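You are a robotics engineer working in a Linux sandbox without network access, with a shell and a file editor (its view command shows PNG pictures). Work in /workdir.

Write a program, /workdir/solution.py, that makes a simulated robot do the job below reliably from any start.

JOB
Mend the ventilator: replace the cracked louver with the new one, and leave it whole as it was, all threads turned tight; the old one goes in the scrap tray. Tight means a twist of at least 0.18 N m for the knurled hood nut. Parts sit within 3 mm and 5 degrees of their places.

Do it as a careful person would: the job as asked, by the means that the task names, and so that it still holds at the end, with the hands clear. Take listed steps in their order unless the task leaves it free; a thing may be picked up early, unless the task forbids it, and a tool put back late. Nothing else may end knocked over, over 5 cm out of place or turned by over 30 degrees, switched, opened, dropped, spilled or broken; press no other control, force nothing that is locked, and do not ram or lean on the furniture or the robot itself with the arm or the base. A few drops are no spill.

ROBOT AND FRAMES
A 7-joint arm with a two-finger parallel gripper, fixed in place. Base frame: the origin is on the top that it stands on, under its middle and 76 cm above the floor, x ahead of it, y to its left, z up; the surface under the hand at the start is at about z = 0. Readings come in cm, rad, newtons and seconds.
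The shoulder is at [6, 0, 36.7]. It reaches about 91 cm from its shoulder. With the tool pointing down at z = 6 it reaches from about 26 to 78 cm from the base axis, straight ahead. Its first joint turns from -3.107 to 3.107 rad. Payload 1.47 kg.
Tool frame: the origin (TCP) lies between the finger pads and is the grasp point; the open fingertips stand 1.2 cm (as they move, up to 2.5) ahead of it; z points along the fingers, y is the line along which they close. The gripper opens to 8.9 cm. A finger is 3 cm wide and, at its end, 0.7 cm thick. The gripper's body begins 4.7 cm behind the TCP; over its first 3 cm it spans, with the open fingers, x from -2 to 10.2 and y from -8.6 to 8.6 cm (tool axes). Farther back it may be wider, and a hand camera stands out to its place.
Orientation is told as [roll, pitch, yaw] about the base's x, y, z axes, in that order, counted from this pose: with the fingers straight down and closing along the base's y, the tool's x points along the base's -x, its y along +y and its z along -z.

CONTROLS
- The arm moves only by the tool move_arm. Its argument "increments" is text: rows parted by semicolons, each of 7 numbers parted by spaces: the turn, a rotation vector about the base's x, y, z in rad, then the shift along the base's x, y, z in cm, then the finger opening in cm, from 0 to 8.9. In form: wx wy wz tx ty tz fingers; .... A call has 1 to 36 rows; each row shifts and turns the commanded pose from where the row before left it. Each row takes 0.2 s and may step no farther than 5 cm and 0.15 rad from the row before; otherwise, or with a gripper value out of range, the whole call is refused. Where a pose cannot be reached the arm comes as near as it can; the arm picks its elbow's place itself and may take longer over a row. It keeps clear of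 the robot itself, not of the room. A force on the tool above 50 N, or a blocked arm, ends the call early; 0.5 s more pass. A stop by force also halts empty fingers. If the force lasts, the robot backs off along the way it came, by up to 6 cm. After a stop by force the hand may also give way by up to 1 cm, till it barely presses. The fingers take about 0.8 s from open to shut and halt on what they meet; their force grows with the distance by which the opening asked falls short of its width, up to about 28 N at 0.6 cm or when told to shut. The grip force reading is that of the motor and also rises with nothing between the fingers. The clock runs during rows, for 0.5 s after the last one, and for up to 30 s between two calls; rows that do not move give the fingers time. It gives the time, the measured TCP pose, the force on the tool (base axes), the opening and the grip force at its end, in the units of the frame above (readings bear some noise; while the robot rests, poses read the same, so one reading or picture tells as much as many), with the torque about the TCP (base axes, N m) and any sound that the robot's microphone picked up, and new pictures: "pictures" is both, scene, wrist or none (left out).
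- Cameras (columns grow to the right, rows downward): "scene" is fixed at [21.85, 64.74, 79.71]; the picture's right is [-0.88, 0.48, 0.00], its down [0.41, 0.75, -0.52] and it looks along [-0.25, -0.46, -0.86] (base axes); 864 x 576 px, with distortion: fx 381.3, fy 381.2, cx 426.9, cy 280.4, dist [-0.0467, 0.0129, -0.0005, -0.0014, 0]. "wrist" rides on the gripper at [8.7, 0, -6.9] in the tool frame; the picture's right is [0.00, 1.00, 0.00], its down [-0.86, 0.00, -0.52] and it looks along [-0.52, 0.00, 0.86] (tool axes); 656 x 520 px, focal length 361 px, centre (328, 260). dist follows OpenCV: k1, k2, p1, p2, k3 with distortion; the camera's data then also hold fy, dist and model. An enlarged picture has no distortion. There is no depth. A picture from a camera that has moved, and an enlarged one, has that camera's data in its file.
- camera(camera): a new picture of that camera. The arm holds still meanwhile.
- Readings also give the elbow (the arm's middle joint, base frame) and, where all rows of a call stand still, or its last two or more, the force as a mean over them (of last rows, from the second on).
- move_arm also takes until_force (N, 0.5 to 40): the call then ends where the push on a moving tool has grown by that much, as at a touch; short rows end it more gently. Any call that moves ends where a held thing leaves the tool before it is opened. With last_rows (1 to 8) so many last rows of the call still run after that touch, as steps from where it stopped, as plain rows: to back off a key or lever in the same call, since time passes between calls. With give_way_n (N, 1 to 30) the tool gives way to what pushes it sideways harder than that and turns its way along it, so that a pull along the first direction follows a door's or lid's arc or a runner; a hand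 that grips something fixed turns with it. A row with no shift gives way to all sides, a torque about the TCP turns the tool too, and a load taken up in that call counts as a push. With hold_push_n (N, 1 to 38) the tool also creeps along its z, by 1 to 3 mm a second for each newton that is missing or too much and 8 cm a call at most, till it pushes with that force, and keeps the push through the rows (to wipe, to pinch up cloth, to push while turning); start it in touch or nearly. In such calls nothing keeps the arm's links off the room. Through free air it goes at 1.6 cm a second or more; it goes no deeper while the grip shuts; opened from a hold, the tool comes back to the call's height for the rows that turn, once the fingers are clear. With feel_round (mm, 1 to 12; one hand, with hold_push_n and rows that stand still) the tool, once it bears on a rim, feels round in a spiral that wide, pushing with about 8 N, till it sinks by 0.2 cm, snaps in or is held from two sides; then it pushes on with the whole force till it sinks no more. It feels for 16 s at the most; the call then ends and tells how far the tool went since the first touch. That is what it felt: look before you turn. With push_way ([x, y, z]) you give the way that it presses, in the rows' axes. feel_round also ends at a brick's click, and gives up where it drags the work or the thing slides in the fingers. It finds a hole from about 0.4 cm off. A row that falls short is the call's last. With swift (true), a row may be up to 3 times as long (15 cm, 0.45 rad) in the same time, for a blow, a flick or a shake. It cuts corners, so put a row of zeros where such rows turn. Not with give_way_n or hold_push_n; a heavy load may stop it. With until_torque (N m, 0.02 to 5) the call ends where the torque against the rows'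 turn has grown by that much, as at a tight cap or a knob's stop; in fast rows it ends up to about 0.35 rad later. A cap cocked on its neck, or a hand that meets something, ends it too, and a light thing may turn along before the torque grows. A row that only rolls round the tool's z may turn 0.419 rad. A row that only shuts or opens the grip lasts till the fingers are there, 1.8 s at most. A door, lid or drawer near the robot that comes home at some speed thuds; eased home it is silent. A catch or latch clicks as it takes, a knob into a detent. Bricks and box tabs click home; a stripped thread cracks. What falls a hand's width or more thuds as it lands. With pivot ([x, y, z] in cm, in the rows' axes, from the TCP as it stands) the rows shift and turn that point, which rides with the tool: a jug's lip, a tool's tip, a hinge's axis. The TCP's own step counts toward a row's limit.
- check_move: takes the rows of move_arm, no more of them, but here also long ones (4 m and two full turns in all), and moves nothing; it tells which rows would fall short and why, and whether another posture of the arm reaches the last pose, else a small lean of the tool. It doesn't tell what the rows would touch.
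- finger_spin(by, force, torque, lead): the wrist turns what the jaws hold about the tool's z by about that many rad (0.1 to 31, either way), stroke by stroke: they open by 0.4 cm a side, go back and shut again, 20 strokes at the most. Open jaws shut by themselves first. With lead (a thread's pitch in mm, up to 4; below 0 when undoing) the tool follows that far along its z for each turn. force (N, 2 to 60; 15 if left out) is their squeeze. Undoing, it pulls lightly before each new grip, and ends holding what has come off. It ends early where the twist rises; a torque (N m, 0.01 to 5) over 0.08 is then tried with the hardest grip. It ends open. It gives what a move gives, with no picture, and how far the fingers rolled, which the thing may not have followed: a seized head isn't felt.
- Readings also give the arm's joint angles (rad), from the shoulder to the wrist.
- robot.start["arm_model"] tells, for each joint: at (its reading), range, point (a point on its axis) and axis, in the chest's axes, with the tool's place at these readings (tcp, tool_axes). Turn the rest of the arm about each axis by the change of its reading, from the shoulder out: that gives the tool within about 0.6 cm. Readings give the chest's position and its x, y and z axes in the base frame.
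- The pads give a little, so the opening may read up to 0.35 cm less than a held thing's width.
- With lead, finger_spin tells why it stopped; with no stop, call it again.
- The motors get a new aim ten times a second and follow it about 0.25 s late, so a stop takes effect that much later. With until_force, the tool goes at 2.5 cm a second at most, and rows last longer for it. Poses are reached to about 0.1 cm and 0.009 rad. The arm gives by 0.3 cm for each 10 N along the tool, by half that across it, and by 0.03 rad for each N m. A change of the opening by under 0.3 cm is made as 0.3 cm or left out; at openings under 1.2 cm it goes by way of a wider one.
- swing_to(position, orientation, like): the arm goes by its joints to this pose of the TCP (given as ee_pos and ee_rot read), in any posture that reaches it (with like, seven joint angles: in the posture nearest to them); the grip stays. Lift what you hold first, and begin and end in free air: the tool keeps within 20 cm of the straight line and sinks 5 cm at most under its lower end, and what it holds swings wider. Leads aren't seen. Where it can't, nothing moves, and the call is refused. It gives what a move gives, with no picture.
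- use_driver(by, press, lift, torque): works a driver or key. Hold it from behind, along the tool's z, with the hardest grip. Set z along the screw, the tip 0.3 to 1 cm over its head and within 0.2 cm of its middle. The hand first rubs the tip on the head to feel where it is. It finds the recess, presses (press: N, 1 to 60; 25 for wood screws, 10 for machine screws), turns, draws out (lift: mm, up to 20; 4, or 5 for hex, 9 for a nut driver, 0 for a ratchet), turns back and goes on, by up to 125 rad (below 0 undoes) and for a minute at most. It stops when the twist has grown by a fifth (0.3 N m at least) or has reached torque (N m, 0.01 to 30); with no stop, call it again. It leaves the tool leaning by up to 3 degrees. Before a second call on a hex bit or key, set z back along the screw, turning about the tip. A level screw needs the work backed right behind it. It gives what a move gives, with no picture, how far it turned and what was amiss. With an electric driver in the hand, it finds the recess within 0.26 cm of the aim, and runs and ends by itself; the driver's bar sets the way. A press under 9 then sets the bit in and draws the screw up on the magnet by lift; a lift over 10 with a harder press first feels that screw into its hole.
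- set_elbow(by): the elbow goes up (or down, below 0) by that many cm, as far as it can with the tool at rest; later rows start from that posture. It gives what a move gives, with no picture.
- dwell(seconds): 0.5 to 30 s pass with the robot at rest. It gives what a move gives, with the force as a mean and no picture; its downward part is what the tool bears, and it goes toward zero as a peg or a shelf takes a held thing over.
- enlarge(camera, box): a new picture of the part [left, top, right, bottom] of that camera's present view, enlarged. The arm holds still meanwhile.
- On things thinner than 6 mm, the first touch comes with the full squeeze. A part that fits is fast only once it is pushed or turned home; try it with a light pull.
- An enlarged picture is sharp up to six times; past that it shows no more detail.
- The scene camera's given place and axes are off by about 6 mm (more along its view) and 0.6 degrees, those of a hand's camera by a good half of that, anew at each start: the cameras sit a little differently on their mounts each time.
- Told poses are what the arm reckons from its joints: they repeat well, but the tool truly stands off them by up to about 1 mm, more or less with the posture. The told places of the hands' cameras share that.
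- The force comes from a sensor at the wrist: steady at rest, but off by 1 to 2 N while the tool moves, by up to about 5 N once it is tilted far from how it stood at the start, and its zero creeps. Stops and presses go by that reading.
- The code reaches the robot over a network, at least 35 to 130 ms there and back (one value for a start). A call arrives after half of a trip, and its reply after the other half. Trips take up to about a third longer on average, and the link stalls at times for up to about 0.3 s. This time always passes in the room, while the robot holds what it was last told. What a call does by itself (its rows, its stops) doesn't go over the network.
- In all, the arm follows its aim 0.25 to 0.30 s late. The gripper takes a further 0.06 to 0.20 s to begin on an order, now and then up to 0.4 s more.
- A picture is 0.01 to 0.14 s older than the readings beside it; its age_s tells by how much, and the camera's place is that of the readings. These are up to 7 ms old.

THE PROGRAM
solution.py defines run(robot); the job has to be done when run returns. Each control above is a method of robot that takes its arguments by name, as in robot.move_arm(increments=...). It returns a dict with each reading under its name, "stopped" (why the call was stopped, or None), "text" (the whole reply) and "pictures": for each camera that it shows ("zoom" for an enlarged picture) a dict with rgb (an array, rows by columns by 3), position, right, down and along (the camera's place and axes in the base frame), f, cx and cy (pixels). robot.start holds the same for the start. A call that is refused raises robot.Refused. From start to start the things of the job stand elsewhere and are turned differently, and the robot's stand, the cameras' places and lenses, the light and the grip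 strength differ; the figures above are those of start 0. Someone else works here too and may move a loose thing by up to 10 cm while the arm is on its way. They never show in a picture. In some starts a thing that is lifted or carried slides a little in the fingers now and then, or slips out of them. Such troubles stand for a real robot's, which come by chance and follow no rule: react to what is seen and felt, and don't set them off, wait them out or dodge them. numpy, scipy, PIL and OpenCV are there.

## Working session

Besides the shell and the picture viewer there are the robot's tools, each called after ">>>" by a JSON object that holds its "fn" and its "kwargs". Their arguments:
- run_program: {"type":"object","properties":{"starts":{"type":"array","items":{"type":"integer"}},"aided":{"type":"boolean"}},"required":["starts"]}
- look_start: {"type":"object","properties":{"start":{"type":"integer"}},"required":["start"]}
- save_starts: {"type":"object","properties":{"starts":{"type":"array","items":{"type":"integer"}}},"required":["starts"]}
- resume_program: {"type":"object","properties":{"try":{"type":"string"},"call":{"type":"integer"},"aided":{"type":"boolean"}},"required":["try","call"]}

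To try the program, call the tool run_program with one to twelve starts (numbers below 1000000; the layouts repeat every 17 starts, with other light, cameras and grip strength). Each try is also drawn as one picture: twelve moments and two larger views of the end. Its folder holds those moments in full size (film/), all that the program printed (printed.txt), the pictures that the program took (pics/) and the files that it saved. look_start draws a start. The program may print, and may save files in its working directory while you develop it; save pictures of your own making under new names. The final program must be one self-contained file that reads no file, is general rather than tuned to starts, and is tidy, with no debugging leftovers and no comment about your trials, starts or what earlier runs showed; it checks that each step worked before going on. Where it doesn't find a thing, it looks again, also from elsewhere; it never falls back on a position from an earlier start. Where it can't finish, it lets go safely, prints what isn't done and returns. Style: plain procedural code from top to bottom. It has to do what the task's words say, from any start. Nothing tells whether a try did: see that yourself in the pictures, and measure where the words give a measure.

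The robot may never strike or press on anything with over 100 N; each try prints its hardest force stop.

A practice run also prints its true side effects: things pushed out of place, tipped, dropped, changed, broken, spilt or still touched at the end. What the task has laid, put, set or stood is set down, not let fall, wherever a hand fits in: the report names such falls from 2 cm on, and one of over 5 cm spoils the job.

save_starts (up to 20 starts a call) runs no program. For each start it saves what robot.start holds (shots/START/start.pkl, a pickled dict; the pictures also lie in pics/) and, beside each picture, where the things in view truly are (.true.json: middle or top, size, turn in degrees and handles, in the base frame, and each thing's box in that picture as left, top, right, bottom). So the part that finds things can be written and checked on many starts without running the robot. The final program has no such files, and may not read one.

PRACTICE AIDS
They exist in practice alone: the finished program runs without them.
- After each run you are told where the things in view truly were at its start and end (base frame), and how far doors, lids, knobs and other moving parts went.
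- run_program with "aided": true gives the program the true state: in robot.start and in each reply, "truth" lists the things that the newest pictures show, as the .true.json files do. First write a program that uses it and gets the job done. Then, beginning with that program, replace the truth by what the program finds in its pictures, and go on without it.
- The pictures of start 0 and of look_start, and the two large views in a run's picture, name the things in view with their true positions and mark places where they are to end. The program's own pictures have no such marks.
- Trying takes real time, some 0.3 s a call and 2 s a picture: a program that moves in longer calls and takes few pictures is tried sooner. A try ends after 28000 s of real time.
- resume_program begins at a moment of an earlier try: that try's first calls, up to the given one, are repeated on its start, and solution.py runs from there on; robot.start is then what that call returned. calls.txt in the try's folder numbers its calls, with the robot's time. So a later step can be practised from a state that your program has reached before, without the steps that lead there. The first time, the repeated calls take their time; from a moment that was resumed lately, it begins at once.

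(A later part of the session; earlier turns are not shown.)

```bash
cd /workdir && cat src/c_find.py src/d_room.py
```

```text
# ---------------------------------------------------------------- finding things

CELL = 0.5
FLOOR = np.stack(np.meshgrid(np.arange(-70, 88, CELL), np.arange(-82, 82, CELL), [0.0],
                             indexing='ij'), -1)[:, :, 0]
VOXEL = 1.5
ROOM = np.stack(np.meshgrid(np.arange(-75, 96, VOXEL), np.arange(-90, 90, VOXEL),
                            np.arange(2.5, 28, VOXEL), indexing='ij'), -1)


def fill_hull(mask, pixels, value=1):
    hull = cv2.convexHull(np.round(np.clip(pixels, -3000, 3000) * 8).astype(np.int32))
    return cv2.fillConvexPoly(mask, hull, value, shift=3)


def past_fingers(view):
    """The part of the picture that the hand leaves open."""
    if 'open' not in view:
        view['open'] = np.ones(view['rgb'].shape[:2], np.float32)
        tip, half = tip_reach(view['opening']), view['opening'] / 2
        for side in (-1, 1) if view['wrist'] else ():
            corners = [(x, side * (half + y), z) for x in (-1.8, 1.8) for y, z in
                       ((-0.2, tip + 0.2), (1, tip + 0.2), (-0.2, tip - 3.5), (-2, -5), (4.5, -3))]
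            fill_hull(view['open'], project(view, view['tcp'] + np.array(corners) @ view['tool'].T), 0)
        if view['held']:
            fill_hull(view['open'], project(view, surface(view['held'])), 0)
            view['open'] = cv2.erode(view['open'], np.ones((9, 9), np.uint8))
    return view['open']


def ring_mean(view, colour, z, inner, outer):
    """For each cell of the table, the share of a colour in a ring round it at height z."""
    pixels = project(view, FLOOR + UP * z)
    shown = sample(past_fingers(view), pixels) * ((FLOOR - eye(view)[0]) @ eye(view)[1][:, 2] > 5)
    line = np.arange(-int(outer / CELL), int(outer / CELL) + 1) * CELL
    distance = np.hypot(line[:, None], line)
    ring = ((distance >= inner) & (distance <= outer)).astype(np.float32)
    cover = cv2.filter2D(shown.astype(np.float32), -1, ring / ring.sum())
    share = cv2.filter2D((sample(view['colours'][colour], pixels) * shown).astype(np.float32),
                         -1, ring / ring.sum())
    return np.where(cover > 0.45, share / np.maximum(cover, 0.45), np.nan)


def rings_for(name, level):
    """Weighted rings (weight, colour, height, inner and outer radius) that mark a thing."""
    if name == 'ventilator':
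        return [(0.5, 'black', 1, 0, 6.5), (-0.5, 'black', 0.5, 8, 9.5), (0.9, 'white', 15.8, 0, 4.2),
                (-0.9, 'white', 15.3, 5, 6.5), (0.3, 'black', 20.3, 0, 1.4)]
    if name == 'pole':
        return [(1.2, 'black', 1, 0, 6.5), (-1, 'black', 0.5, 8, 9.5), (-0.6, 'black', 12.4, 2, 5.5)]
    if name == 'tray':
        return [(1, 'red', 1.4, 0, 5), (-1, 'red', 1.4, 9, 11)]
    colour, r = PARTS[name]['colour'], radius(name)
    z = level + (0.8 if name == 'hood' else 0.7 * height(name))
    return [(1, colour, z, 0, 0.85 * r), (-1, colour, z, 1.3 * r, 1.3 * r + 1.5),
            (0.15, 'table', z, 1.3 * r, 1.3 * r + 1.5)]


def candidates(views, name, near=None, within=0.0, level=0.0, count=4):
    """The likeliest places of a thing, best first, as (score, place).  A loose part can only be on
    the open table, in the tray or on the pole, which rules out pictures of it on a leaflet."""
    scores = np.array([sum(w * ring_mean(v, *ring) for w, *ring in rings_for(name, level)) for v in views])
    shown = ~np.isnan(scores)
    scores = np.where(shown, np.maximum(scores, 0), 0)
    score = 0.5 * scores.max(0) + 0.5 * scores.sum(0) / (shown.sum(0) + 0.3)
    reach = np.linalg.norm((FLOOR - SHOULDER)[..., :2], axis=-1)
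    score[(reach < 15) | (reach > 80)] = 0
    if name in PARTS and name != 'pole':
        by_bare = ndimage.distance_transform_edt(~S['bare']) * CELL < radius(name) + 1.5
        score[~(by_bare | in_tray(FLOOR) | (np.linalg.norm(FLOOR - S['pole'], axis=-1) < 8))] = 0
    if near is not None:
        score[np.linalg.norm((FLOOR - near)[..., :2], axis=-1) > within] = 0
    found = []
    while len(found) < count and score.max() > 0.25:
        place = FLOOR.reshape(-1, 3)[score.argmax()]
        found.append((float(score.max()), place))
        score[np.linalg.norm(FLOOR - place, axis=-1) < 4] = 0
    return found


def tray_corners(centre, yaw):
    corners = np.array([(x, y, z) for x in (-0.5, 0.5) for y in (-0.5, 0.5) for z in (0, 1)]) * TRAY
    return centre + corners @ turn_by(UP * yaw).T


def fit_tray(view, guess):
    """Centre and yaw of the tray near the guess, and how well its box covers the red."""
    line = np.arange(-13, 13, 0.2)
    patch = at(guess, 1.4) + np.stack(np.meshgrid(line, line, [0.0]), -1)[:, :, 0]
    pixels = project(view, patch)
    shown = sample(past_fingers(view), pixels) > 0.5
    labels, count = ndimage.label((sample(view['colours']['red'], pixels) > 0.5) & shown)
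    if not count:
        return guess, 0.0, 0.0
    red = labels == np.bincount(labels[labels > 0]).argmax()
    red = fill_hull(np.zeros(red.shape, np.uint8), np.argwhere(red)[:, ::-1]) > 0
    position = eye(view)[0]

    def overlap(x):
        ray = tray_corners(at(x, 0), x[2] / 7) - position
        spots = position + ray * (1.4 - position[2]) / ray[:, 2:]
        box = fill_hull(np.zeros(red.shape, np.uint8), (spots - patch[0, 0])[:, :2] / 0.2) > 0
        return (box & red & shown).sum() / ((box | red) & shown).sum()

    best = max((np.array([*patch[red].mean(0)[:2], 7 * a]) for a in np.arange(0, np.pi, 0.08)), key=overlap)
    for size in (1, 1, 0.5, 0.5, 0.25, 0.25, 0.1, 0.1):
        best = max([best] + [best + size * d for d in np.vstack([np.eye(3), -np.eye(3)])], key=overlap)
    return at(best, 0), best[2] / 7, overlap(best) * min(1, red.sum() * 0.04 / (0.7 * TRAY[0] * TRAY[1]))
# ---------------------------------------------------------------- free room

def carve(view):
    """Marks as free all the room through which this picture shows the bare table."""
    table = cv2.morphologyEx((view['colours']['table'] > 0.5).astype(np.uint8), cv2.MORPH_OPEN,
                             np.ones((5, 5), np.uint8))
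    labels, count = ndimage.label(table * past_fingers(view))
    if not count:
        return
    areas = np.bincount(labels.ravel())
    areas[0] = 0
    table = cv2.erode((areas > 0.15 * areas.max())[labels].astype(np.float32), np.ones((5, 5), np.uint8))
    position, axes = eye(view)
    S['free'] |= (sample(table, project(view, ROOM)) > 0.9) & ((ROOM - position) @ axes[:, 2] > 5)
    steep = np.linalg.norm((FLOOR - position)[..., :2], axis=-1) < 1.5 * position[2]
    S['bare'] |= (sample(table, project(view, FLOOR)) > 0.9) & steep & ((FLOOR - position) @ axes[:, 2] > 5)
    S['clutter'] = None


def looks_bare(view, patch):
    """Whether the picture shows no thing on these cells of the table.  A thing has sharp edges,
    which the shadow of the hand has not."""
    step = np.linalg.norm(cv2.morphologyEx(view['rgb'], cv2.MORPH_GRADIENT, np.ones((3, 3), np.uint8)), axis=-1)
    edges = (step > 25) * (cv2.erode(view['colours']['table'], np.ones((7, 7), np.uint8)) < 0.3) * past_fingers(view)
    edges = cv2.dilate(edges.astype(np.float32), np.ones((9, 9), np.uint8))
    return sample(edges, project(view, FLOOR[patch])).sum() * CELL ** 2 < 2


def account_for(place, size):
    """Takes the room round a known thing out of the clutter."""
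    S['free'][np.linalg.norm((ROOM[:, :, 0] - place)[..., :2], axis=-1) < size] = True
    S['clutter'] = None


def look_up(grid, values, points):
    """The values of a grid at the points."""
    first, last = grid.reshape(-1, 3)[[0, -1], :values.ndim]
    index = (points[..., :values.ndim] - first) / (last - first) * (np.array(values.shape) - 1)
    return ndimage.map_coordinates(values, np.moveaxis(index, -1, 0), order=1, mode='nearest')


def from_clutter(points):
    """Distance from what may stand on the table beside the things of the job."""
    if S['clutter'] is None:
        layer = look_up(FLOOR, ndimage.minimum_filter(S['bare'], 3).astype(float), ROOM[:, :, 0]) < 0.5
        taken = np.zeros(S['free'].shape, bool)
        for k in range(taken.shape[2]):
            layer = taken[:, :, k] = (ndimage.binary_dilation(layer) if k % 2 else layer) & ~S['free'][:, :, k]
        S['clutter'] = ndimage.distance_transform_edt(~taken) * VOXEL - VOXEL / 2
    above = np.maximum(points[..., 2] - ROOM[0, 0, -1, 2], 0)
    return np.hypot(np.maximum(look_up(ROOM, S['clutter'], points), 0), above)


def surface(solid):
    """Points all over a solid."""
    shape = np.array(PARTS[solid[0]]['shape'], float)
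    rings = np.concatenate([np.linspace(a, b, int(2 + np.linalg.norm(b - a) / 0.8))
                            for a, b in zip(shape, shape[1:])])
    points = [r * heading(a) + z * UP for r, z in rings for a in np.linspace(0, 2 * np.pi, int(4 + 8 * r))]
    return solid[1] + np.array(points) @ frame(solid[2]).T


def scenery(skip=None):
    """The solids of the job as last seen, but for the named part."""
    solids = stack(S['pole'], S['on']) + list(S['loose'].values())
    return [s for s in solids if s[0] != skip]


def obstacles(solids):
    """The solids and the tray's rim as a tree of points."""
    points = [surface(s) for s in solids] + [np.full((1, 3), 1e3)]
    if S['tray']:
        rim = tray_corners(*S['tray'])[[1, 3, 7, 5, 1]]
        points += [np.linspace(a, b, 20) - UP * z for a, b in zip(rim, rim[1:]) for z in (0, 1)]
    return cKDTree(np.concatenate(points))


def wrist_point(position, axes):
    """Where the forearm ends."""
    back = position - 24.7 * axes[:, 2]
    return back + 7.6 * unit(SHOULDER - back - axes[:, 2] * ((SHOULDER - back) @ axes[:, 2]))


def stretch(position, axes):
    """By how much a pose lies beyond the arm's reach."""
    return np.linalg.norm(wrist_point(position, axes) - SHOULDER) - 64.1


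def cramped(position, axes):
    """Whether a pose folds the arm up against its shoulder."""
    return (wrist_point(position, axes) - SHOULDER) @ heading(bearing(position)) < 16.0


def hand_balls(position, axes, opening):
    """Centres and radii of balls that fill the fingers, the hand, its camera and the forearm."""
    tip, half = tip_reach(opening), opening / 2
    balls = [(0, 0, -7.5, 2.8), (0, 0, -12.5, 5.5), (0, 0, -17.5, 5), (0, 0, -23, 5),
             (4.5, 0, -7.5, 2.4), (8.2, 0, -7.4, 2.4)]
    for side in (-1, 1):
        balls += [(x, side * (half + 0.35), tip - 0.45, 0.5) for x in (-1.1, 0, 1.1)]
        balls += [(x, side * (half + 0.6), tip - 2.2, 0.8) for x in (-0.8, 0.8)]
        balls += [(0, side * (half + 1.3), tip - 4.8, 1.7), (0, side * (half + 2), -6, 2.2)]
    balls = np.array(balls)
    wrist = wrist_point(position, axes)
    span = np.linalg.norm(SHOULDER - wrist)
    along = unit(SHOULDER - wrist)
    bend = np.arccos(np.clip((35.1 ** 2 + span ** 2 - 29.8 ** 2) / (2 * 35.1 * span), -1, 1))
    forearm = along * np.cos(bend) + unit(UP - along * along[2]) * np.sin(bend)
    arm = wrist + np.arange(0, 35, 5)[:, None] * forearm
    return np.vstack([position + balls[:, :3] @ axes.T, arm]), np.append(balls[:, 3], [6.0] * len(arm))


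def gaps(poses, opening, tree):
    """The least room that the hand has in these poses: to the things of the job, and to the clutter."""
    centres, radii = map(np.concatenate, zip(*[hand_balls(*pose, opening) for pose in poses]))
    return (tree.query(centres)[0] - radii).min(), (from_clutter(centres) - radii).min()


def pinches(position, axes, opening, tree):
    """Whether fingers that shut in this pose would catch one of the obstacles."""
    between = np.meshgrid([-1, 0, 1], np.linspace(-0.5, 0.5, 17) * opening, tip_reach(opening) - np.arange(0.6, 3))
    return tree.query(position + np.stack(between, -1) @ axes.T)[0].min() < 0.55


def way_in(position, axes):
    """Poses that the hand passes on its way down to a pose."""
    back = position - 5 * axes[:, 2]
    return [(position - d * axes[:, 2], axes) for d in (0, 2.5)] + [(back + UP * z, axes) for z in (0, 4, 8, 13)]


def roomiest(options, opening, solids):
    """Of the options (penalty, position, axes), those that the hand fits into, best first."""
    tree = obstacles(solids)
    rated = []
    for penalty, position, axes in options:
        twist = twist_of(position, axes)
        if abs(twist) < 2.45 and stretch(position, axes) <= 0 and not cramped(position, axes):
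            known, unknown = gaps(way_in(position, axes), opening, tree)
            merit = 2 * min(known, 2) + min(unknown, 2) + 0.3 * min(unknown, 6) - penalty
            if known > 0.15:
                rated.append((merit - 0.1 * abs(twist - twist_of(*S['aim'])) - 0.15 * abs(twist), position, axes))
    return sorted(rated, key=lambda option: -option[0])


def parking_places(name):
    """Bare places near the pole for a part to wait at, as (penalty, place).  An upright hand must
    have room to take it from there."""
    places = FLOOR[::4, ::4].reshape(-1, 3)
    bare = (ndimage.distance_transform_edt(S['bare']) * CELL)[::4, ::4].ravel() - radius(name)
    reach = np.linalg.norm((places - SHOULDER)[:, :2], axis=1)
    from_pole = np.linalg.norm(places - S['pole'], axis=1)
    from_others = obstacles(scenery(name)).query(places)[0] - radius(name)
    penalty = 0.5 * np.maximum(7 - bare, 0) + 3 * np.maximum(2 - bare, 0) + np.maximum(8 - from_others, 0) \
        + 0.15 * np.abs(from_pole - 19) + 0.3 * np.maximum(np.abs(reach - 46) - 9, 0) \
        + 0.3 * np.maximum(13 - from_clutter(places + UP * 12), 0)
    found = []
    for _ in range(12):
        place = places[penalty.argmin()]
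        options = [(penalty.min(), at(place, PARTS[name]['grip']), twisted(place, t)) for t in TWISTS[2::5]]
        found += [(-merit, place) for merit, *_ in roomiest(options, spread_for(name), scenery(name))[:1]]
        penalty[np.linalg.norm(places - place, axis=1) < 5] = np.inf
    return found
```

```bash
cd /workdir && cat src/e_move.py src/f_sight.py
```

```text
# ---------------------------------------------------------------- moving

class Trouble(Exception):
    """A step did not work; it may be tried again."""


class NoRoom(Trouble):
    """Something is in the hand's way."""


class Hopeless(Exception):
    """The job cannot be finished."""


def note(reading):
    """Keeps a reading.  S['aim'] tracks the commanded pose; a stop, or a row that falls short,
    sets it to the measured one."""
    S['reading'] = reading
    S['tcp'] = np.array(reading['ee_pos'], float)
    S['tool'] = Rotation.from_euler('xyz', reading['ee_rot']).as_matrix() @ DOWN
    S['halt'] = reading.get('stopped') or 'out of reach' * ('out of reach' in reading.get('text', ''))
    if S['halt'] or 'aim' not in S:
        S['aim'] = S['tcp'], S['tool']


def trim():
    """In free air, takes up a part of the difference between the tracked and the measured pose."""
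    position, axes = S['aim']
    S['aim'] = position + 0.4 * (S['tcp'] - position), turn_by(0.4 * turn_between(axes, S['tool'])) @ axes


def holding(name):
    return abs(S['reading']['opening'] - PARTS[name]['width']) < 0.5


def follow(poses, opening=None, **options):
    """Moves through the poses (position, axes), one to a row; False if it was stopped."""
    S['opening'] = S['opening'] if opening is None else opening
    for first in range(0, len(poses), 36):
        rows = []
        for position, axes in poses[first:first + 36]:
            row = [*turn_between(S['aim'][1], axes), *(position - S['aim'][0]), S['opening']]
            rows.append(' '.join('%.5f' % x for x in row))
            S['aim'] = position, axes
        try:
            note(S['robot'].move_arm(increments=';'.join(rows), **options))
        except S['robot'].Refused as refusal:
            S['aim'] = S['tcp'], S['tool']
            raise Trouble('a move was refused: %s' % refusal)
        if S['held'] and (not holding(S['held']) or 'left the tool' in S['halt']):
            raise Trouble('the %s left the fingers' % S['held'])
        if S['halt']:
            return False
    return True


def path(start, end, step=3.0):
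    """Poses from start to end, round the shoulder, with the last joint kept within its range."""
    (p, a), (q, b) = start, end
    swing = wrap(bearing(q) - bearing(p))
    spin = swing - (twist_of(q, b) - twist_of(p, a))
    slant = upright(yaw_of(a)).T @ a
    tip = turn_between(slant, upright(yaw_of(b)).T @ b)
    near, far = apart(p, SHOULDER), apart(q, SHOULDER)
    length = np.linalg.norm([swing * max(near, far), far - near, q[2] - p[2]])
    count = int(np.ceil(max(length / step, np.hypot(spin, np.linalg.norm(tip)) / 0.13, 1)))
    return [(at(SHOULDER + (near + t * (far - near)) * heading(bearing(p) + t * swing), p[2] + t * (q[2] - p[2])),
             upright(yaw_of(a) + t * spin) @ turn_by(t * tip) @ slant) for t in np.arange(1, count + 1) / count]


def move(position, axes=None, step=3.0, **options):
    return follow(path(S['aim'], (position, S['aim'][1] if axes is None else axes), step), **options)


def rest(rows=1, **options):
    return follow([S['aim']] * rows, **options)


def within_reach(position, axes):
    while stretch(position, axes) > 0 and apart(position, SHOULDER) > 40:
        position = position - 0.2 * heading(bearing(position))
    return position, axes


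def askew():
    """By how much the last joint differs from where it stands with the elbow over the arm."""
    return abs(wrap(S['reading']['joint angles'][6] - twist_of(*S['aim'])))


def straighten():
    """Brings the elbow over the arm; a wound-up arm is lifted and swung to its usual posture."""
    note(S['robot'].set_elbow(by=30))
    if askew() > 1.2 or abs(S['reading']['joint angles'][4]) > 2.0:
        move(*within_reach(at(S['tcp'], 38), S['tool']))
        angle = bearing(S['tcp'])
        position = at(SHOULDER + 42 * heading(angle), 42)
        orientation = Rotation.from_matrix(twisted(position, 0.0) @ DOWN).as_euler('xyz')
        log('SWING', S['reading']['joint angles'])
        try:
            note(S['robot'].swing_to(position=position.tolist(), orientation=orientation.tolist(),
                                     like=[float(angle), 0.0, 0.0, 1.7, 0.0, 1.4, 0.0]))
        except S['robot'].Refused as refusal:
            raise Trouble('the arm cannot be unwound: %s' % refusal)
        S['aim'] = S['tcp'], S['tool']


def travel(position, axes, opening=None):
    """Goes up as far as needed, across and down to a pose in free air; close to clutter it feels
    its way."""
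    if askew() > 0.25 and (lean(-S['tool'][:, 2]) < 0.2 or S['wound']):
        straighten()
    start = S['aim']
    tree = obstacles(scenery())
    for level in (0, 14, 27, 35):
        level = max(level, start[0][2], position[2])
        rise, drop = (at(start[0], level), start[1]), (at(position, level), axes)
        across = path(rise, drop, 2.0)
        room = min(gaps(across, S['opening'], tree))
        if S['held']:
            middles = np.array([p + a @ S['in hand'][0] for p, a in across]) + UP * height(S['held']) / 2
            room = min(room, min(tree.query(middles)[0].min(), from_clutter(middles).min())
                       - height(S['held']) / 2)
        if room > 2.5 or (apart(start[0], position) < 1.5 and len(across) < 3):
            break
    brisk, wary = path(start, rise) + path(rise, drop), path(drop, (position, axes), 2.0)
    while wary and gaps(wary[:1], opening or S['opening'], tree)[1] > 0.5:
        brisk.append(wary.pop(0))
    if wary:
        log('wary', len(wary), position)
    S['wound'] = not (follow([within_reach(*pose) for pose in brisk], opening)
                      and follow([within_reach(*pose) for pose in wary], until_force=8))
    if S['wound']:
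        raise NoRoom('the arm was stopped on its way: %s' % S['halt'])


def feel_down(position, force=3.0):
    """Goes gently down toward a position; gives how far above it a touch stopped the tool."""
    axes = S['aim'][1]
    for stage, step in ((position + 1.3 * UP, 0.45), (position, 0.15)):
        while S['tcp'][2] > stage[2] + 0.15:
            before = S['tcp'][2]
            if move(stage, axes, step, until_force=force):
                break
            if before - S['tcp'][2] < 0.15 or S['tcp'][2] < position[2] + 0.9:
                return S['tcp'][2] - position[2]
    return 0.0


def look():
    """A picture of the hand camera, taken in free air."""
    rest(pictures='wrist')
    trim()
    return make_view('wrist')


def raise_elbow():
    """Turns the last joint away from its stop and brings the elbow over the arm."""
    joint = S['reading']['joint angles'][6]
    position, axes = S['aim']
    follow([(position, turn_by(UP * np.sign(joint) * a) @ axes) for a in np.arange(0, abs(joint) - 1.0, 0.13)])
    note(S['robot'].set_elbow(by=30))
# ---------------------------------------------------------------- sighting the things of the job

def held_solid():
    foot, axis = S['in hand']
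    return S['held'], S['tcp'] + S['tool'] @ foot, S['tool'] @ axis


def held_skew():
    """The pitch of the tool at which the held part stands upright."""
    return np.arctan2(S['in hand'][1][0], -S['in hand'][1][2])


def held_square():
    return abs(held_skew()) < (0.06 if S['held'] == 'nut' else 0.2)


def middle_of(solid):
    return solid[1] + solid[2] * PARTS[solid[0]]['waist']


def posed(name, middle, axis):
    return name, middle - axis * PARTS[name]['waist'], axis


def depth(name, axis):
    """How far a part reaches down from its middle."""
    r, z = np.array(PARTS[name]['shape'], float).T
    return np.max(r * np.hypot(axis[0], axis[1]) - (z - PARTS[name]['waist']) * axis[2])


def refit(views, solid, spread, others, axes=np.eye(3)):
    """Fits a part, as (quality, solid).  The spread frees its shifts along and turns about the axes."""
    free = np.nonzero(spread)[0]

    def model(numbers):
        change = np.zeros(6)
        change[free] = numbers
        return [posed(solid[0], middle_of(solid) + axes @ change[:3], turn_by(axes @ change[3:]) @ solid[2])]

    numbers, quality = fit(views, model, 0.0 * free, np.array(spread)[free], [8, 5, 3, 2, 2], others)
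    return quality, model(numbers)[0]


def best_of(fits):
    return max(fits, key=lambda found: found[0], default=(0.0, None))


def likeness(view, solid):
    """How well the part's colour fills the solid's outline in a picture and ends there."""
    points = surface(solid)
    points = points[past_tray(view, points) | (points[:, 2] == points[:, 2].max())]
    body = fill_hull(np.zeros(view['rgb'].shape[:2], np.uint8), project(view, points))
    band = cv2.dilate(body, np.ones((21, 21), np.uint8)) - cv2.dilate(body, np.ones((7, 7), np.uint8))
    maps = view['colours']
    colour = dict(white=maps['pale'], black=maps['black'] - maps['white'], ochre=maps['ochre'])[PARTS[solid[0]]['colour']]
    body, band = body * past_fingers(view), band * past_fingers(view)
    return (colour * body).sum() / (body.sum() + 20) - 0.5 * max((colour * band).sum() / (band.sum() + 20), 0)


def wrong_way_round(view, solid):
    """The nut's top is plain and its foot shows the dark bore; True where the end that faces
    the camera does not look as this pose has it."""
    name, foot, axis = solid
    facing = axis @ unit(eye(view)[0] - foot)
    if name != 'nut' or abs(facing) < 0.55:
        return False
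    spokes = np.array([heading(a) for a in np.arange(0, 6.2, 0.4)]) @ frame(axis).T
    points = foot + axis * height(name) * (facing > 0) + np.array([0.15, 0.8])[:, None, None] * spokes
    middle, ring = sample(view['rgb'], project(view, points)).mean((1, 2)) + 8
    log('  bore', facing, middle / ring)
    return (middle < 0.72 * ring) != (facing < 0)


def slat_rims(views, solid):
    """How much a louver's side looks like the rims of slats where this pose has them.  Lying, they
    catch more light than the gaps; standing, they take on the table's blue."""
    name, foot, axis = solid
    axes, colours = frame(axis), []
    for view in views:
        front = bearing((eye(view)[0] - foot) @ axes, np.zeros(2))
        rims = [radius(name) * heading(front + a) + z * UP for z in SLATS for a in np.linspace(-0.8, 0.8, 30)]
        colours.append(sample(view['rgb'], project(view, foot + rims @ axes.T)))
    red, _, blue = np.log(np.concatenate(colours) + 10).mean(0)
    return blue - red * (abs(axis[2]) > 0.7)


def rated(views, solid, spread, axes=np.eye(3), trust=0.0):
    """Fits a loose part.  Beyond the share that is taken on trust, its quality counts only as far
    as its colour bears it out in all the views."""
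    others = scenery(solid[0])
    quality, solid = refit(views, solid, spread, others, axes)
    shown = [view for view in views if visible(view, middle_of(solid)[None] + UP, others)[0]] or views
    quality *= np.clip(np.mean([max(likeness(view, solid), 0) for view in shown]) / 0.75, trust, 1.2)
    return quality * (1 - 0.6 * np.mean([wrong_way_round(view, solid) for view in shown])), solid


def sight_held(view):
    """Measures how the held part sits between the pads.  It may have slid along the fingers; a shift
    across them or a turn is believed only where it fits clearly better."""
    name, foot, axis = held_solid()
    tool = S['tool']
    quality, solid = refit([view], (name, foot, axis), [0, 0, 0.5], [], tool)
    trials = [(0.07, [0.5, 0, 0.5], [(0, 0, 0)]), (0.1, [0.5, 0, 0.5, 0, 0.2], [(0, 0, 0)])]
    if quality < 0.62:
        trials = [(0.0, [0, 0, 0.5], [(0, z, 0) for z in (-0.5, 0.5, 1.0, 1.5, 2.0)]),
                  (0.07, [0.5, 0, 0.5], [(x, 0, 0) for x in (-0.6, 0, 0.6)]),
                  (0.1, [0.5, 0, 0.5, 0, 0.2], [(0, 0, a) for a in (-0.5, -0.25, 0, 0.25, 0.5)])]
    for margin, spread, changes in trials:
        starts = [posed(name, middle_of(solid) + tool @ [x, 0, z], turn_by(tool[:, 1] * a) @ solid[2])
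                  for x, z, a in changes]
        found = best_of([refit([view], start, spread, [], tool) for start in starts])
        log('  held?', quality, found[0], tool.T @ (found[1][1] - S['tcp']), tool.T @ found[1][2])
        if found[0] > quality + margin:
            quality, solid = found
    log('held', name, quality, tool.T @ (solid[1] - S['tcp']), tool.T @ solid[2])
    if quality < 0.4:
        raise Trouble('the %s does not show between the fingers' % name)
    S['in hand'] = tool.T @ (solid[1] - S['tcp']), tool.T @ solid[2]


def sight_pole(view):
    """Brings the pole's place up to date; gives how far off it was."""
    held = [held_solid()] if S['held'] else []
    thing = 'ventilator' if 'hood' in S['on'] else 'pole'
    for attempt in range(3):
        guess = S['pole']
        if attempt == 2:
            guess = (candidates([view], thing, guess, 14, count=1) or [(0, guess)])[0][1]
        if attempt:
            guess = guess + best_shift([view], stack(guess, S['on']), 3.0, held)[0]
        centre, quality = fit([view], lambda n: stack(n, S['on']), guess[:2], [1, 1], [6, 3], held)
        centre, quality = fit([view], lambda n: stack(n, S['on'], n[2:]), [*centre, 0, 0], [1, 1, 0.1, 0.1],
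                              [3, 2, 2], held)
        log('pole', centre, quality)
        if quality > 0.5:
            off, S['pole'] = apart(centre, S['pole']), at(centre, 0)
            return off
    raise Trouble('the pole does not show where it should')


def height_on_rod(view, name):
    """The height of a part's foot on the rod, or None if it is not there."""
    starts = [(name, at(S['pole'], PARTS[name]['seat'] + z), UP) for z in (0, 0.6)]
    quality, solid = best_of([refit([view], start, [0, 0, 0.5], scenery(name)) for start in starts])
    quality = max(quality, refit([view], solid, [0.1, 0.1], scenery(name))[0])
    log('on rod', name, quality, likeness(view, solid), solid[1][2])
    return solid[1][2] if quality + 0.4 * likeness(view, solid) > 0.58 else None


def standing(views, name, near, within, count=2):
    """The best fit of a part that stands upright on the table or in the tray."""
    fits = []
    for _, place in candidates(views, name, near, within, count=count):
        foot = at(place, TRAY_FLOOR * in_tray(place))
        foot = foot + best_shift(views, [(name, foot, UP)], 1.5, scenery(name))[0]
        fits.append(rated(views, (name, foot, UP), [1, 1]))
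    return best_of(fits)


def sight_part(view, name):
    """Brings a loose part's pose up to date; gives how far off it was, or None if it is not seen."""
    last = S['loose'][name]
    spread = [1, 1] if abs(last[2][2]) > 0.999 else [1, 1, 0, 0, 0, 0.1]
    quality, solid = rated([view], last, spread, trust=0.7)
    if quality < 0.7:
        shifted = name, last[1] + best_shift([view], [last], 1.8, scenery(name))[0], last[2]
        quality, solid = best_of([(quality, solid), rated([view], shifted, spread)])
    if quality < 0.5 and lean(last[2]) < 0.05:
        quality, solid = best_of([(quality, solid), standing([view], name, last[1], 13)])
    log('part', name, quality, likeness(view, solid), *solid[1:])
    if quality < 0.42:
        S['last seen'][name] = S['loose'].pop(name)[1]
        return None
    S['loose'][name] = solid
    return apart(solid[1], last[1])


def sight_tray(views, near=None):
    """Brings the tray's place up to date; False if these views do not show it well."""
    for _, place in candidates(views, 'tray', near, 16, count=2):
        centre, yaw, quality = max((fit_tray(view, place) for view in views), key=lambda found: found[2])
        log('tray', centre, yaw, quality)
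        if quality > 0.88:
            S['tray'] = centre, yaw
            account_for(centre, 10.5)
            return True
    return False


def overviews(place):
    """Views all round from high up: over the place first, then over the pole and on a ring round it."""
    ring = [S['pole'] + 22 * heading(bearing(S['pole']) + a) for a in (1.6, -1.6, 2.6, -2.6, 0.6, -0.6)]
    for centre in [place] + [p for p in [S['pole']] + ring if apart(p, place) > 6]:
        position = at(SHOULDER + np.clip(apart(centre, SHOULDER), 32, 62) * heading(bearing(centre)), 38)
        views = []
        for twist in np.array([2.1, 0, -2.1]) * (1 if twist_of(*S['aim']) > 0 else -1):
            travel(position, twisted(position, twist))
            views.append(look())
            carve(views[-1])
        yield views


def find_tray(place):
    if not any(sight_tray(views) for views in overviews(place)):
        raise Hopeless('the scrap tray is not to be seen')


def tumbled(views, name, place, level):
    """The best fit of a part that may lie in any way near a place, or lean on something there."""
    fits = []
    for _, spot in candidates(views, name, place, 5, level, 1):
        floor = level or TRAY_FLOOR * in_tray(spot) + PARTS['pole']['shape'][3][1] * (apart(spot, S['pole']) < 6.7)
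        for tilt in PARTS[name]['rests']:
            slanted = 0 < tilt < np.pi
            starts = []
            for angle in np.arange(12 if slanted else 1) * np.pi / 6:
                axis = np.cos(tilt) * UP + np.sin(tilt) * heading(angle)
                solid = posed(name, at(spot, floor + depth(name, axis)), axis)
                shift, score = best_shift(views, [solid], 1.8, scenery(name))
                starts.append((score, (name, solid[1] + shift, axis)))
            for _, solid in sorted(starts, key=lambda start: -start[0])[:4]:
                fits.append(rated(views, solid, [1, 1, 0, 0, 0, 0.2 * slanted]))
    log('tumbled', name, [(round(q, 2), *middle_of(s).round(1), *s[2].round(2)) for q, s in sorted(fits, key=lambda f: -f[0])[:5]])
    quality, solid = best_of(fits)
    if 0 < quality < 0.7:
        for _, start in sorted(fits, key=lambda found: -found[0])[:4]:
            for _ in range(2):
                free, start = rated(views, start, [1, 1, 0.5, 0.2, 0.2], frame(start[2]))
            log('  free', free, middle_of(start), start[2])
            if free > quality + 0.15 and -0.3 < middle_of(start)[2] - depth(name, start[2]) - level < 3:
                quality, solid = free - 0.1, start
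    return quality, solid


def close_views(name, place, level, back=0.0):
    """Views of a place from two sides, from over it or from that far back."""
    options = []
    for z in np.array([11, 17, 24, 32]) - 0.4 * back:
        for twist in TWISTS[::2]:
            axes = twisted(place, twist)
            position, axes = within_reach(at(place, level + z) + back * axes[:, 0], axes)
            line = np.linspace(at(place, level + 2.5), position + axes @ S['hand camera'][0], 80)
            hidden = any(inside(line, solid, 1.0).any() for solid in scenery(name))
            options.append((0.2 * z + 4 * hidden, position, axes))
    poses = [pose for _, *pose in roomiest(options, 8.9, scenery(name))]
    views = []
    for pose in poses[:1] + [p for p in poses if abs(wrap(yaw_of(p[1]) - yaw_of(poses[0][1]))) > 1.1][:1]:
        travel(*pose, 8.9)
        views.append(look())
    return views


def right_way_round(views, solid, level):
    """A louver's outline is the same both ways round, but its slats are not.  One that stands has
    to be looked at from its side."""
    name, foot, axis = solid
    if axis[2] > 0.7:
        views = close_views(name, foot, level, 7.0) or views
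        solid = refit(views, solid, [0.3, 0.3], scenery(name))[1]
    flipped = posed(name, middle_of(solid), -solid[2])
    log('slats', 100 * (slat_rims(views, solid) - slat_rims(views, flipped)), axis)
    return flipped if slat_rims(views, flipped) > slat_rims(views, solid) + 0.025 else solid


def examine(name, place, level, least=0.5):
    """Looks closely at what lies at a place, and keeps it if it fits the part."""
    views = close_views(name, place, level)
    quality, solid = tumbled(views, name, place, level) if views else (0.0, None)
    if quality > least:
        S['loose'][name] = solid
        account_for(solid[1], radius(name) + 3)
        if name == 'new louver':
            S['loose'][name] = right_way_round(views, solid, level)
    return quality > least


def search(name, least):
    """Looks for a part on the rod, on the plate and on the table; True once it is found."""
    last = S['last seen'].get(name, S['pole'])
    tried = [solid[1] for solid in S['loose'].values()]
    for views in overviews(last):
        if apart(views[0]['tcp'], S['pole']) < 15:
            sight_pole(views[-1])
            if sum(height_on_rod(view, name) is not None for view in views) >= 2:
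                S['on'].append(name)
                return True
        spots = [(score - 0.4 * (name == 'nut' and apart(place, S['pole']) < 7), place, 0.0)
                 for score, place in candidates(views, name, last, 45, count=8)]
        spots += [(score - 0.1, place, PLATE) for score, place in candidates(views, name, S['pole'], 6, PLATE, 1)]
        spots = sorted(spots, key=lambda spot: 0.01 * apart(spot[1], last) - spot[0])
        log('spots', [(round(s, 2), *p[:2], l) for s, p, l in spots])
        for _, place, level in [s for s in spots if all(apart(s[1], p) > 2 for p in tried)][:2]:
            if examine(name, place, level, least):
                return True
            tried.append(place)
    return False


def find(name):
    if not (search(name, 0.5) or search(name, 0.44)):
        raise Hopeless('the %s is not to be seen' % name)


def spot_ventilator(views):
    """The ventilator's rough place, from these views or from a sweep over the table."""
    first, level = bearing(S['tcp']), max(S['tcp'][2], 44)
    for turn in (0, 0.6, -0.6, 1.2, -1.2, None):
        for score, place in candidates(views, 'ventilator', count=1):
            if score > 0.85:
                return place
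        if turn is not None:
            position = at(SHOULDER + 42 * heading(np.clip(first + turn, -2.2, 2.2)), level)
            views = []
            for twist in (2.1, 0, -2.1):
                move(position, twisted(position, twist))
                views.append(look())
    raise Hopeless('the ventilator is not to be seen')


def survey():
    """Finds the ventilator, the tray and the new louver, maps the free room, and measures how the
    hand camera sits on its mount."""
    views = [make_view('scene'), make_view('wrist')]
    position, axes = views[1]['camera']
    S['hand camera'] = S['tool'].T @ (position - S['tcp']), S['tool'].T @ axes
    for view in views:
        carve(view)
    raise_elbow()
    spread = [2, 2] + [0.4] * 3 + [0.006] * 3 + [0.003] * 2
    for _ in range(3):
        centre, views = spot_ventilator(views[-2:]), []
        for k, twist in enumerate(np.linspace(SWING, -SWING, 4) * (1 if twist_of(*S['aim']) > 0 else -1)):
            position = at(centre, 46) + twisted(centre, twist)[:, 1] * 6 * (-1) ** k
            move(*within_reach(position, twisted(position, twist)))
            views.append(look())
        S['mount'] = np.zeros(8)
        centre = spot_ventilator(views)
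        centre = centre + best_shift(views, stack(centre, ASSEMBLY), 2.5)[0]
        numbers, quality = fit(views, lambda n: stack(n, ASSEMBLY), [*centre[:2], *S['mount']], spread,
                               [10, 6, 3, 2, 2], calibrate=True)
        if quality > 0.7:
            break
    else:
        raise Hopeless('the ventilator does not look as it should')
    S['pole'] = at(numbers, 0)
    for twist in np.array([1.57, -1.57]) * (1 if twist_of(*S['aim']) > 0 else -1):
        move(at(S['pole'], 26), twisted(S['pole'], twist))
        views.append(look())
    kept = S['mount']
    numbers, quality = fit(views, lambda n: stack(n, ASSEMBLY), [*numbers[:2], *kept], spread, [5, 3, 2, 2],
                           calibrate=True)
    log('mount', numbers, quality)
    if quality < 0.7:
        S['mount'] = kept
    sight_pole(views[-1])
    for view in views:
        carve(view)
    account_for(S['pole'], 10)
    account_for(SHOULDER, 18)
    if not sight_tray(views[:4]):
        find_tray(S['pole'])
    quality, solid = standing(views[:4], 'new louver', S['pole'], 45, 4)
    log('new louver', quality, solid)
    if quality > 0.55:
        S['loose']['new louver'] = solid
        account_for(solid[1], 6)
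    else:
        find('new louver')
```

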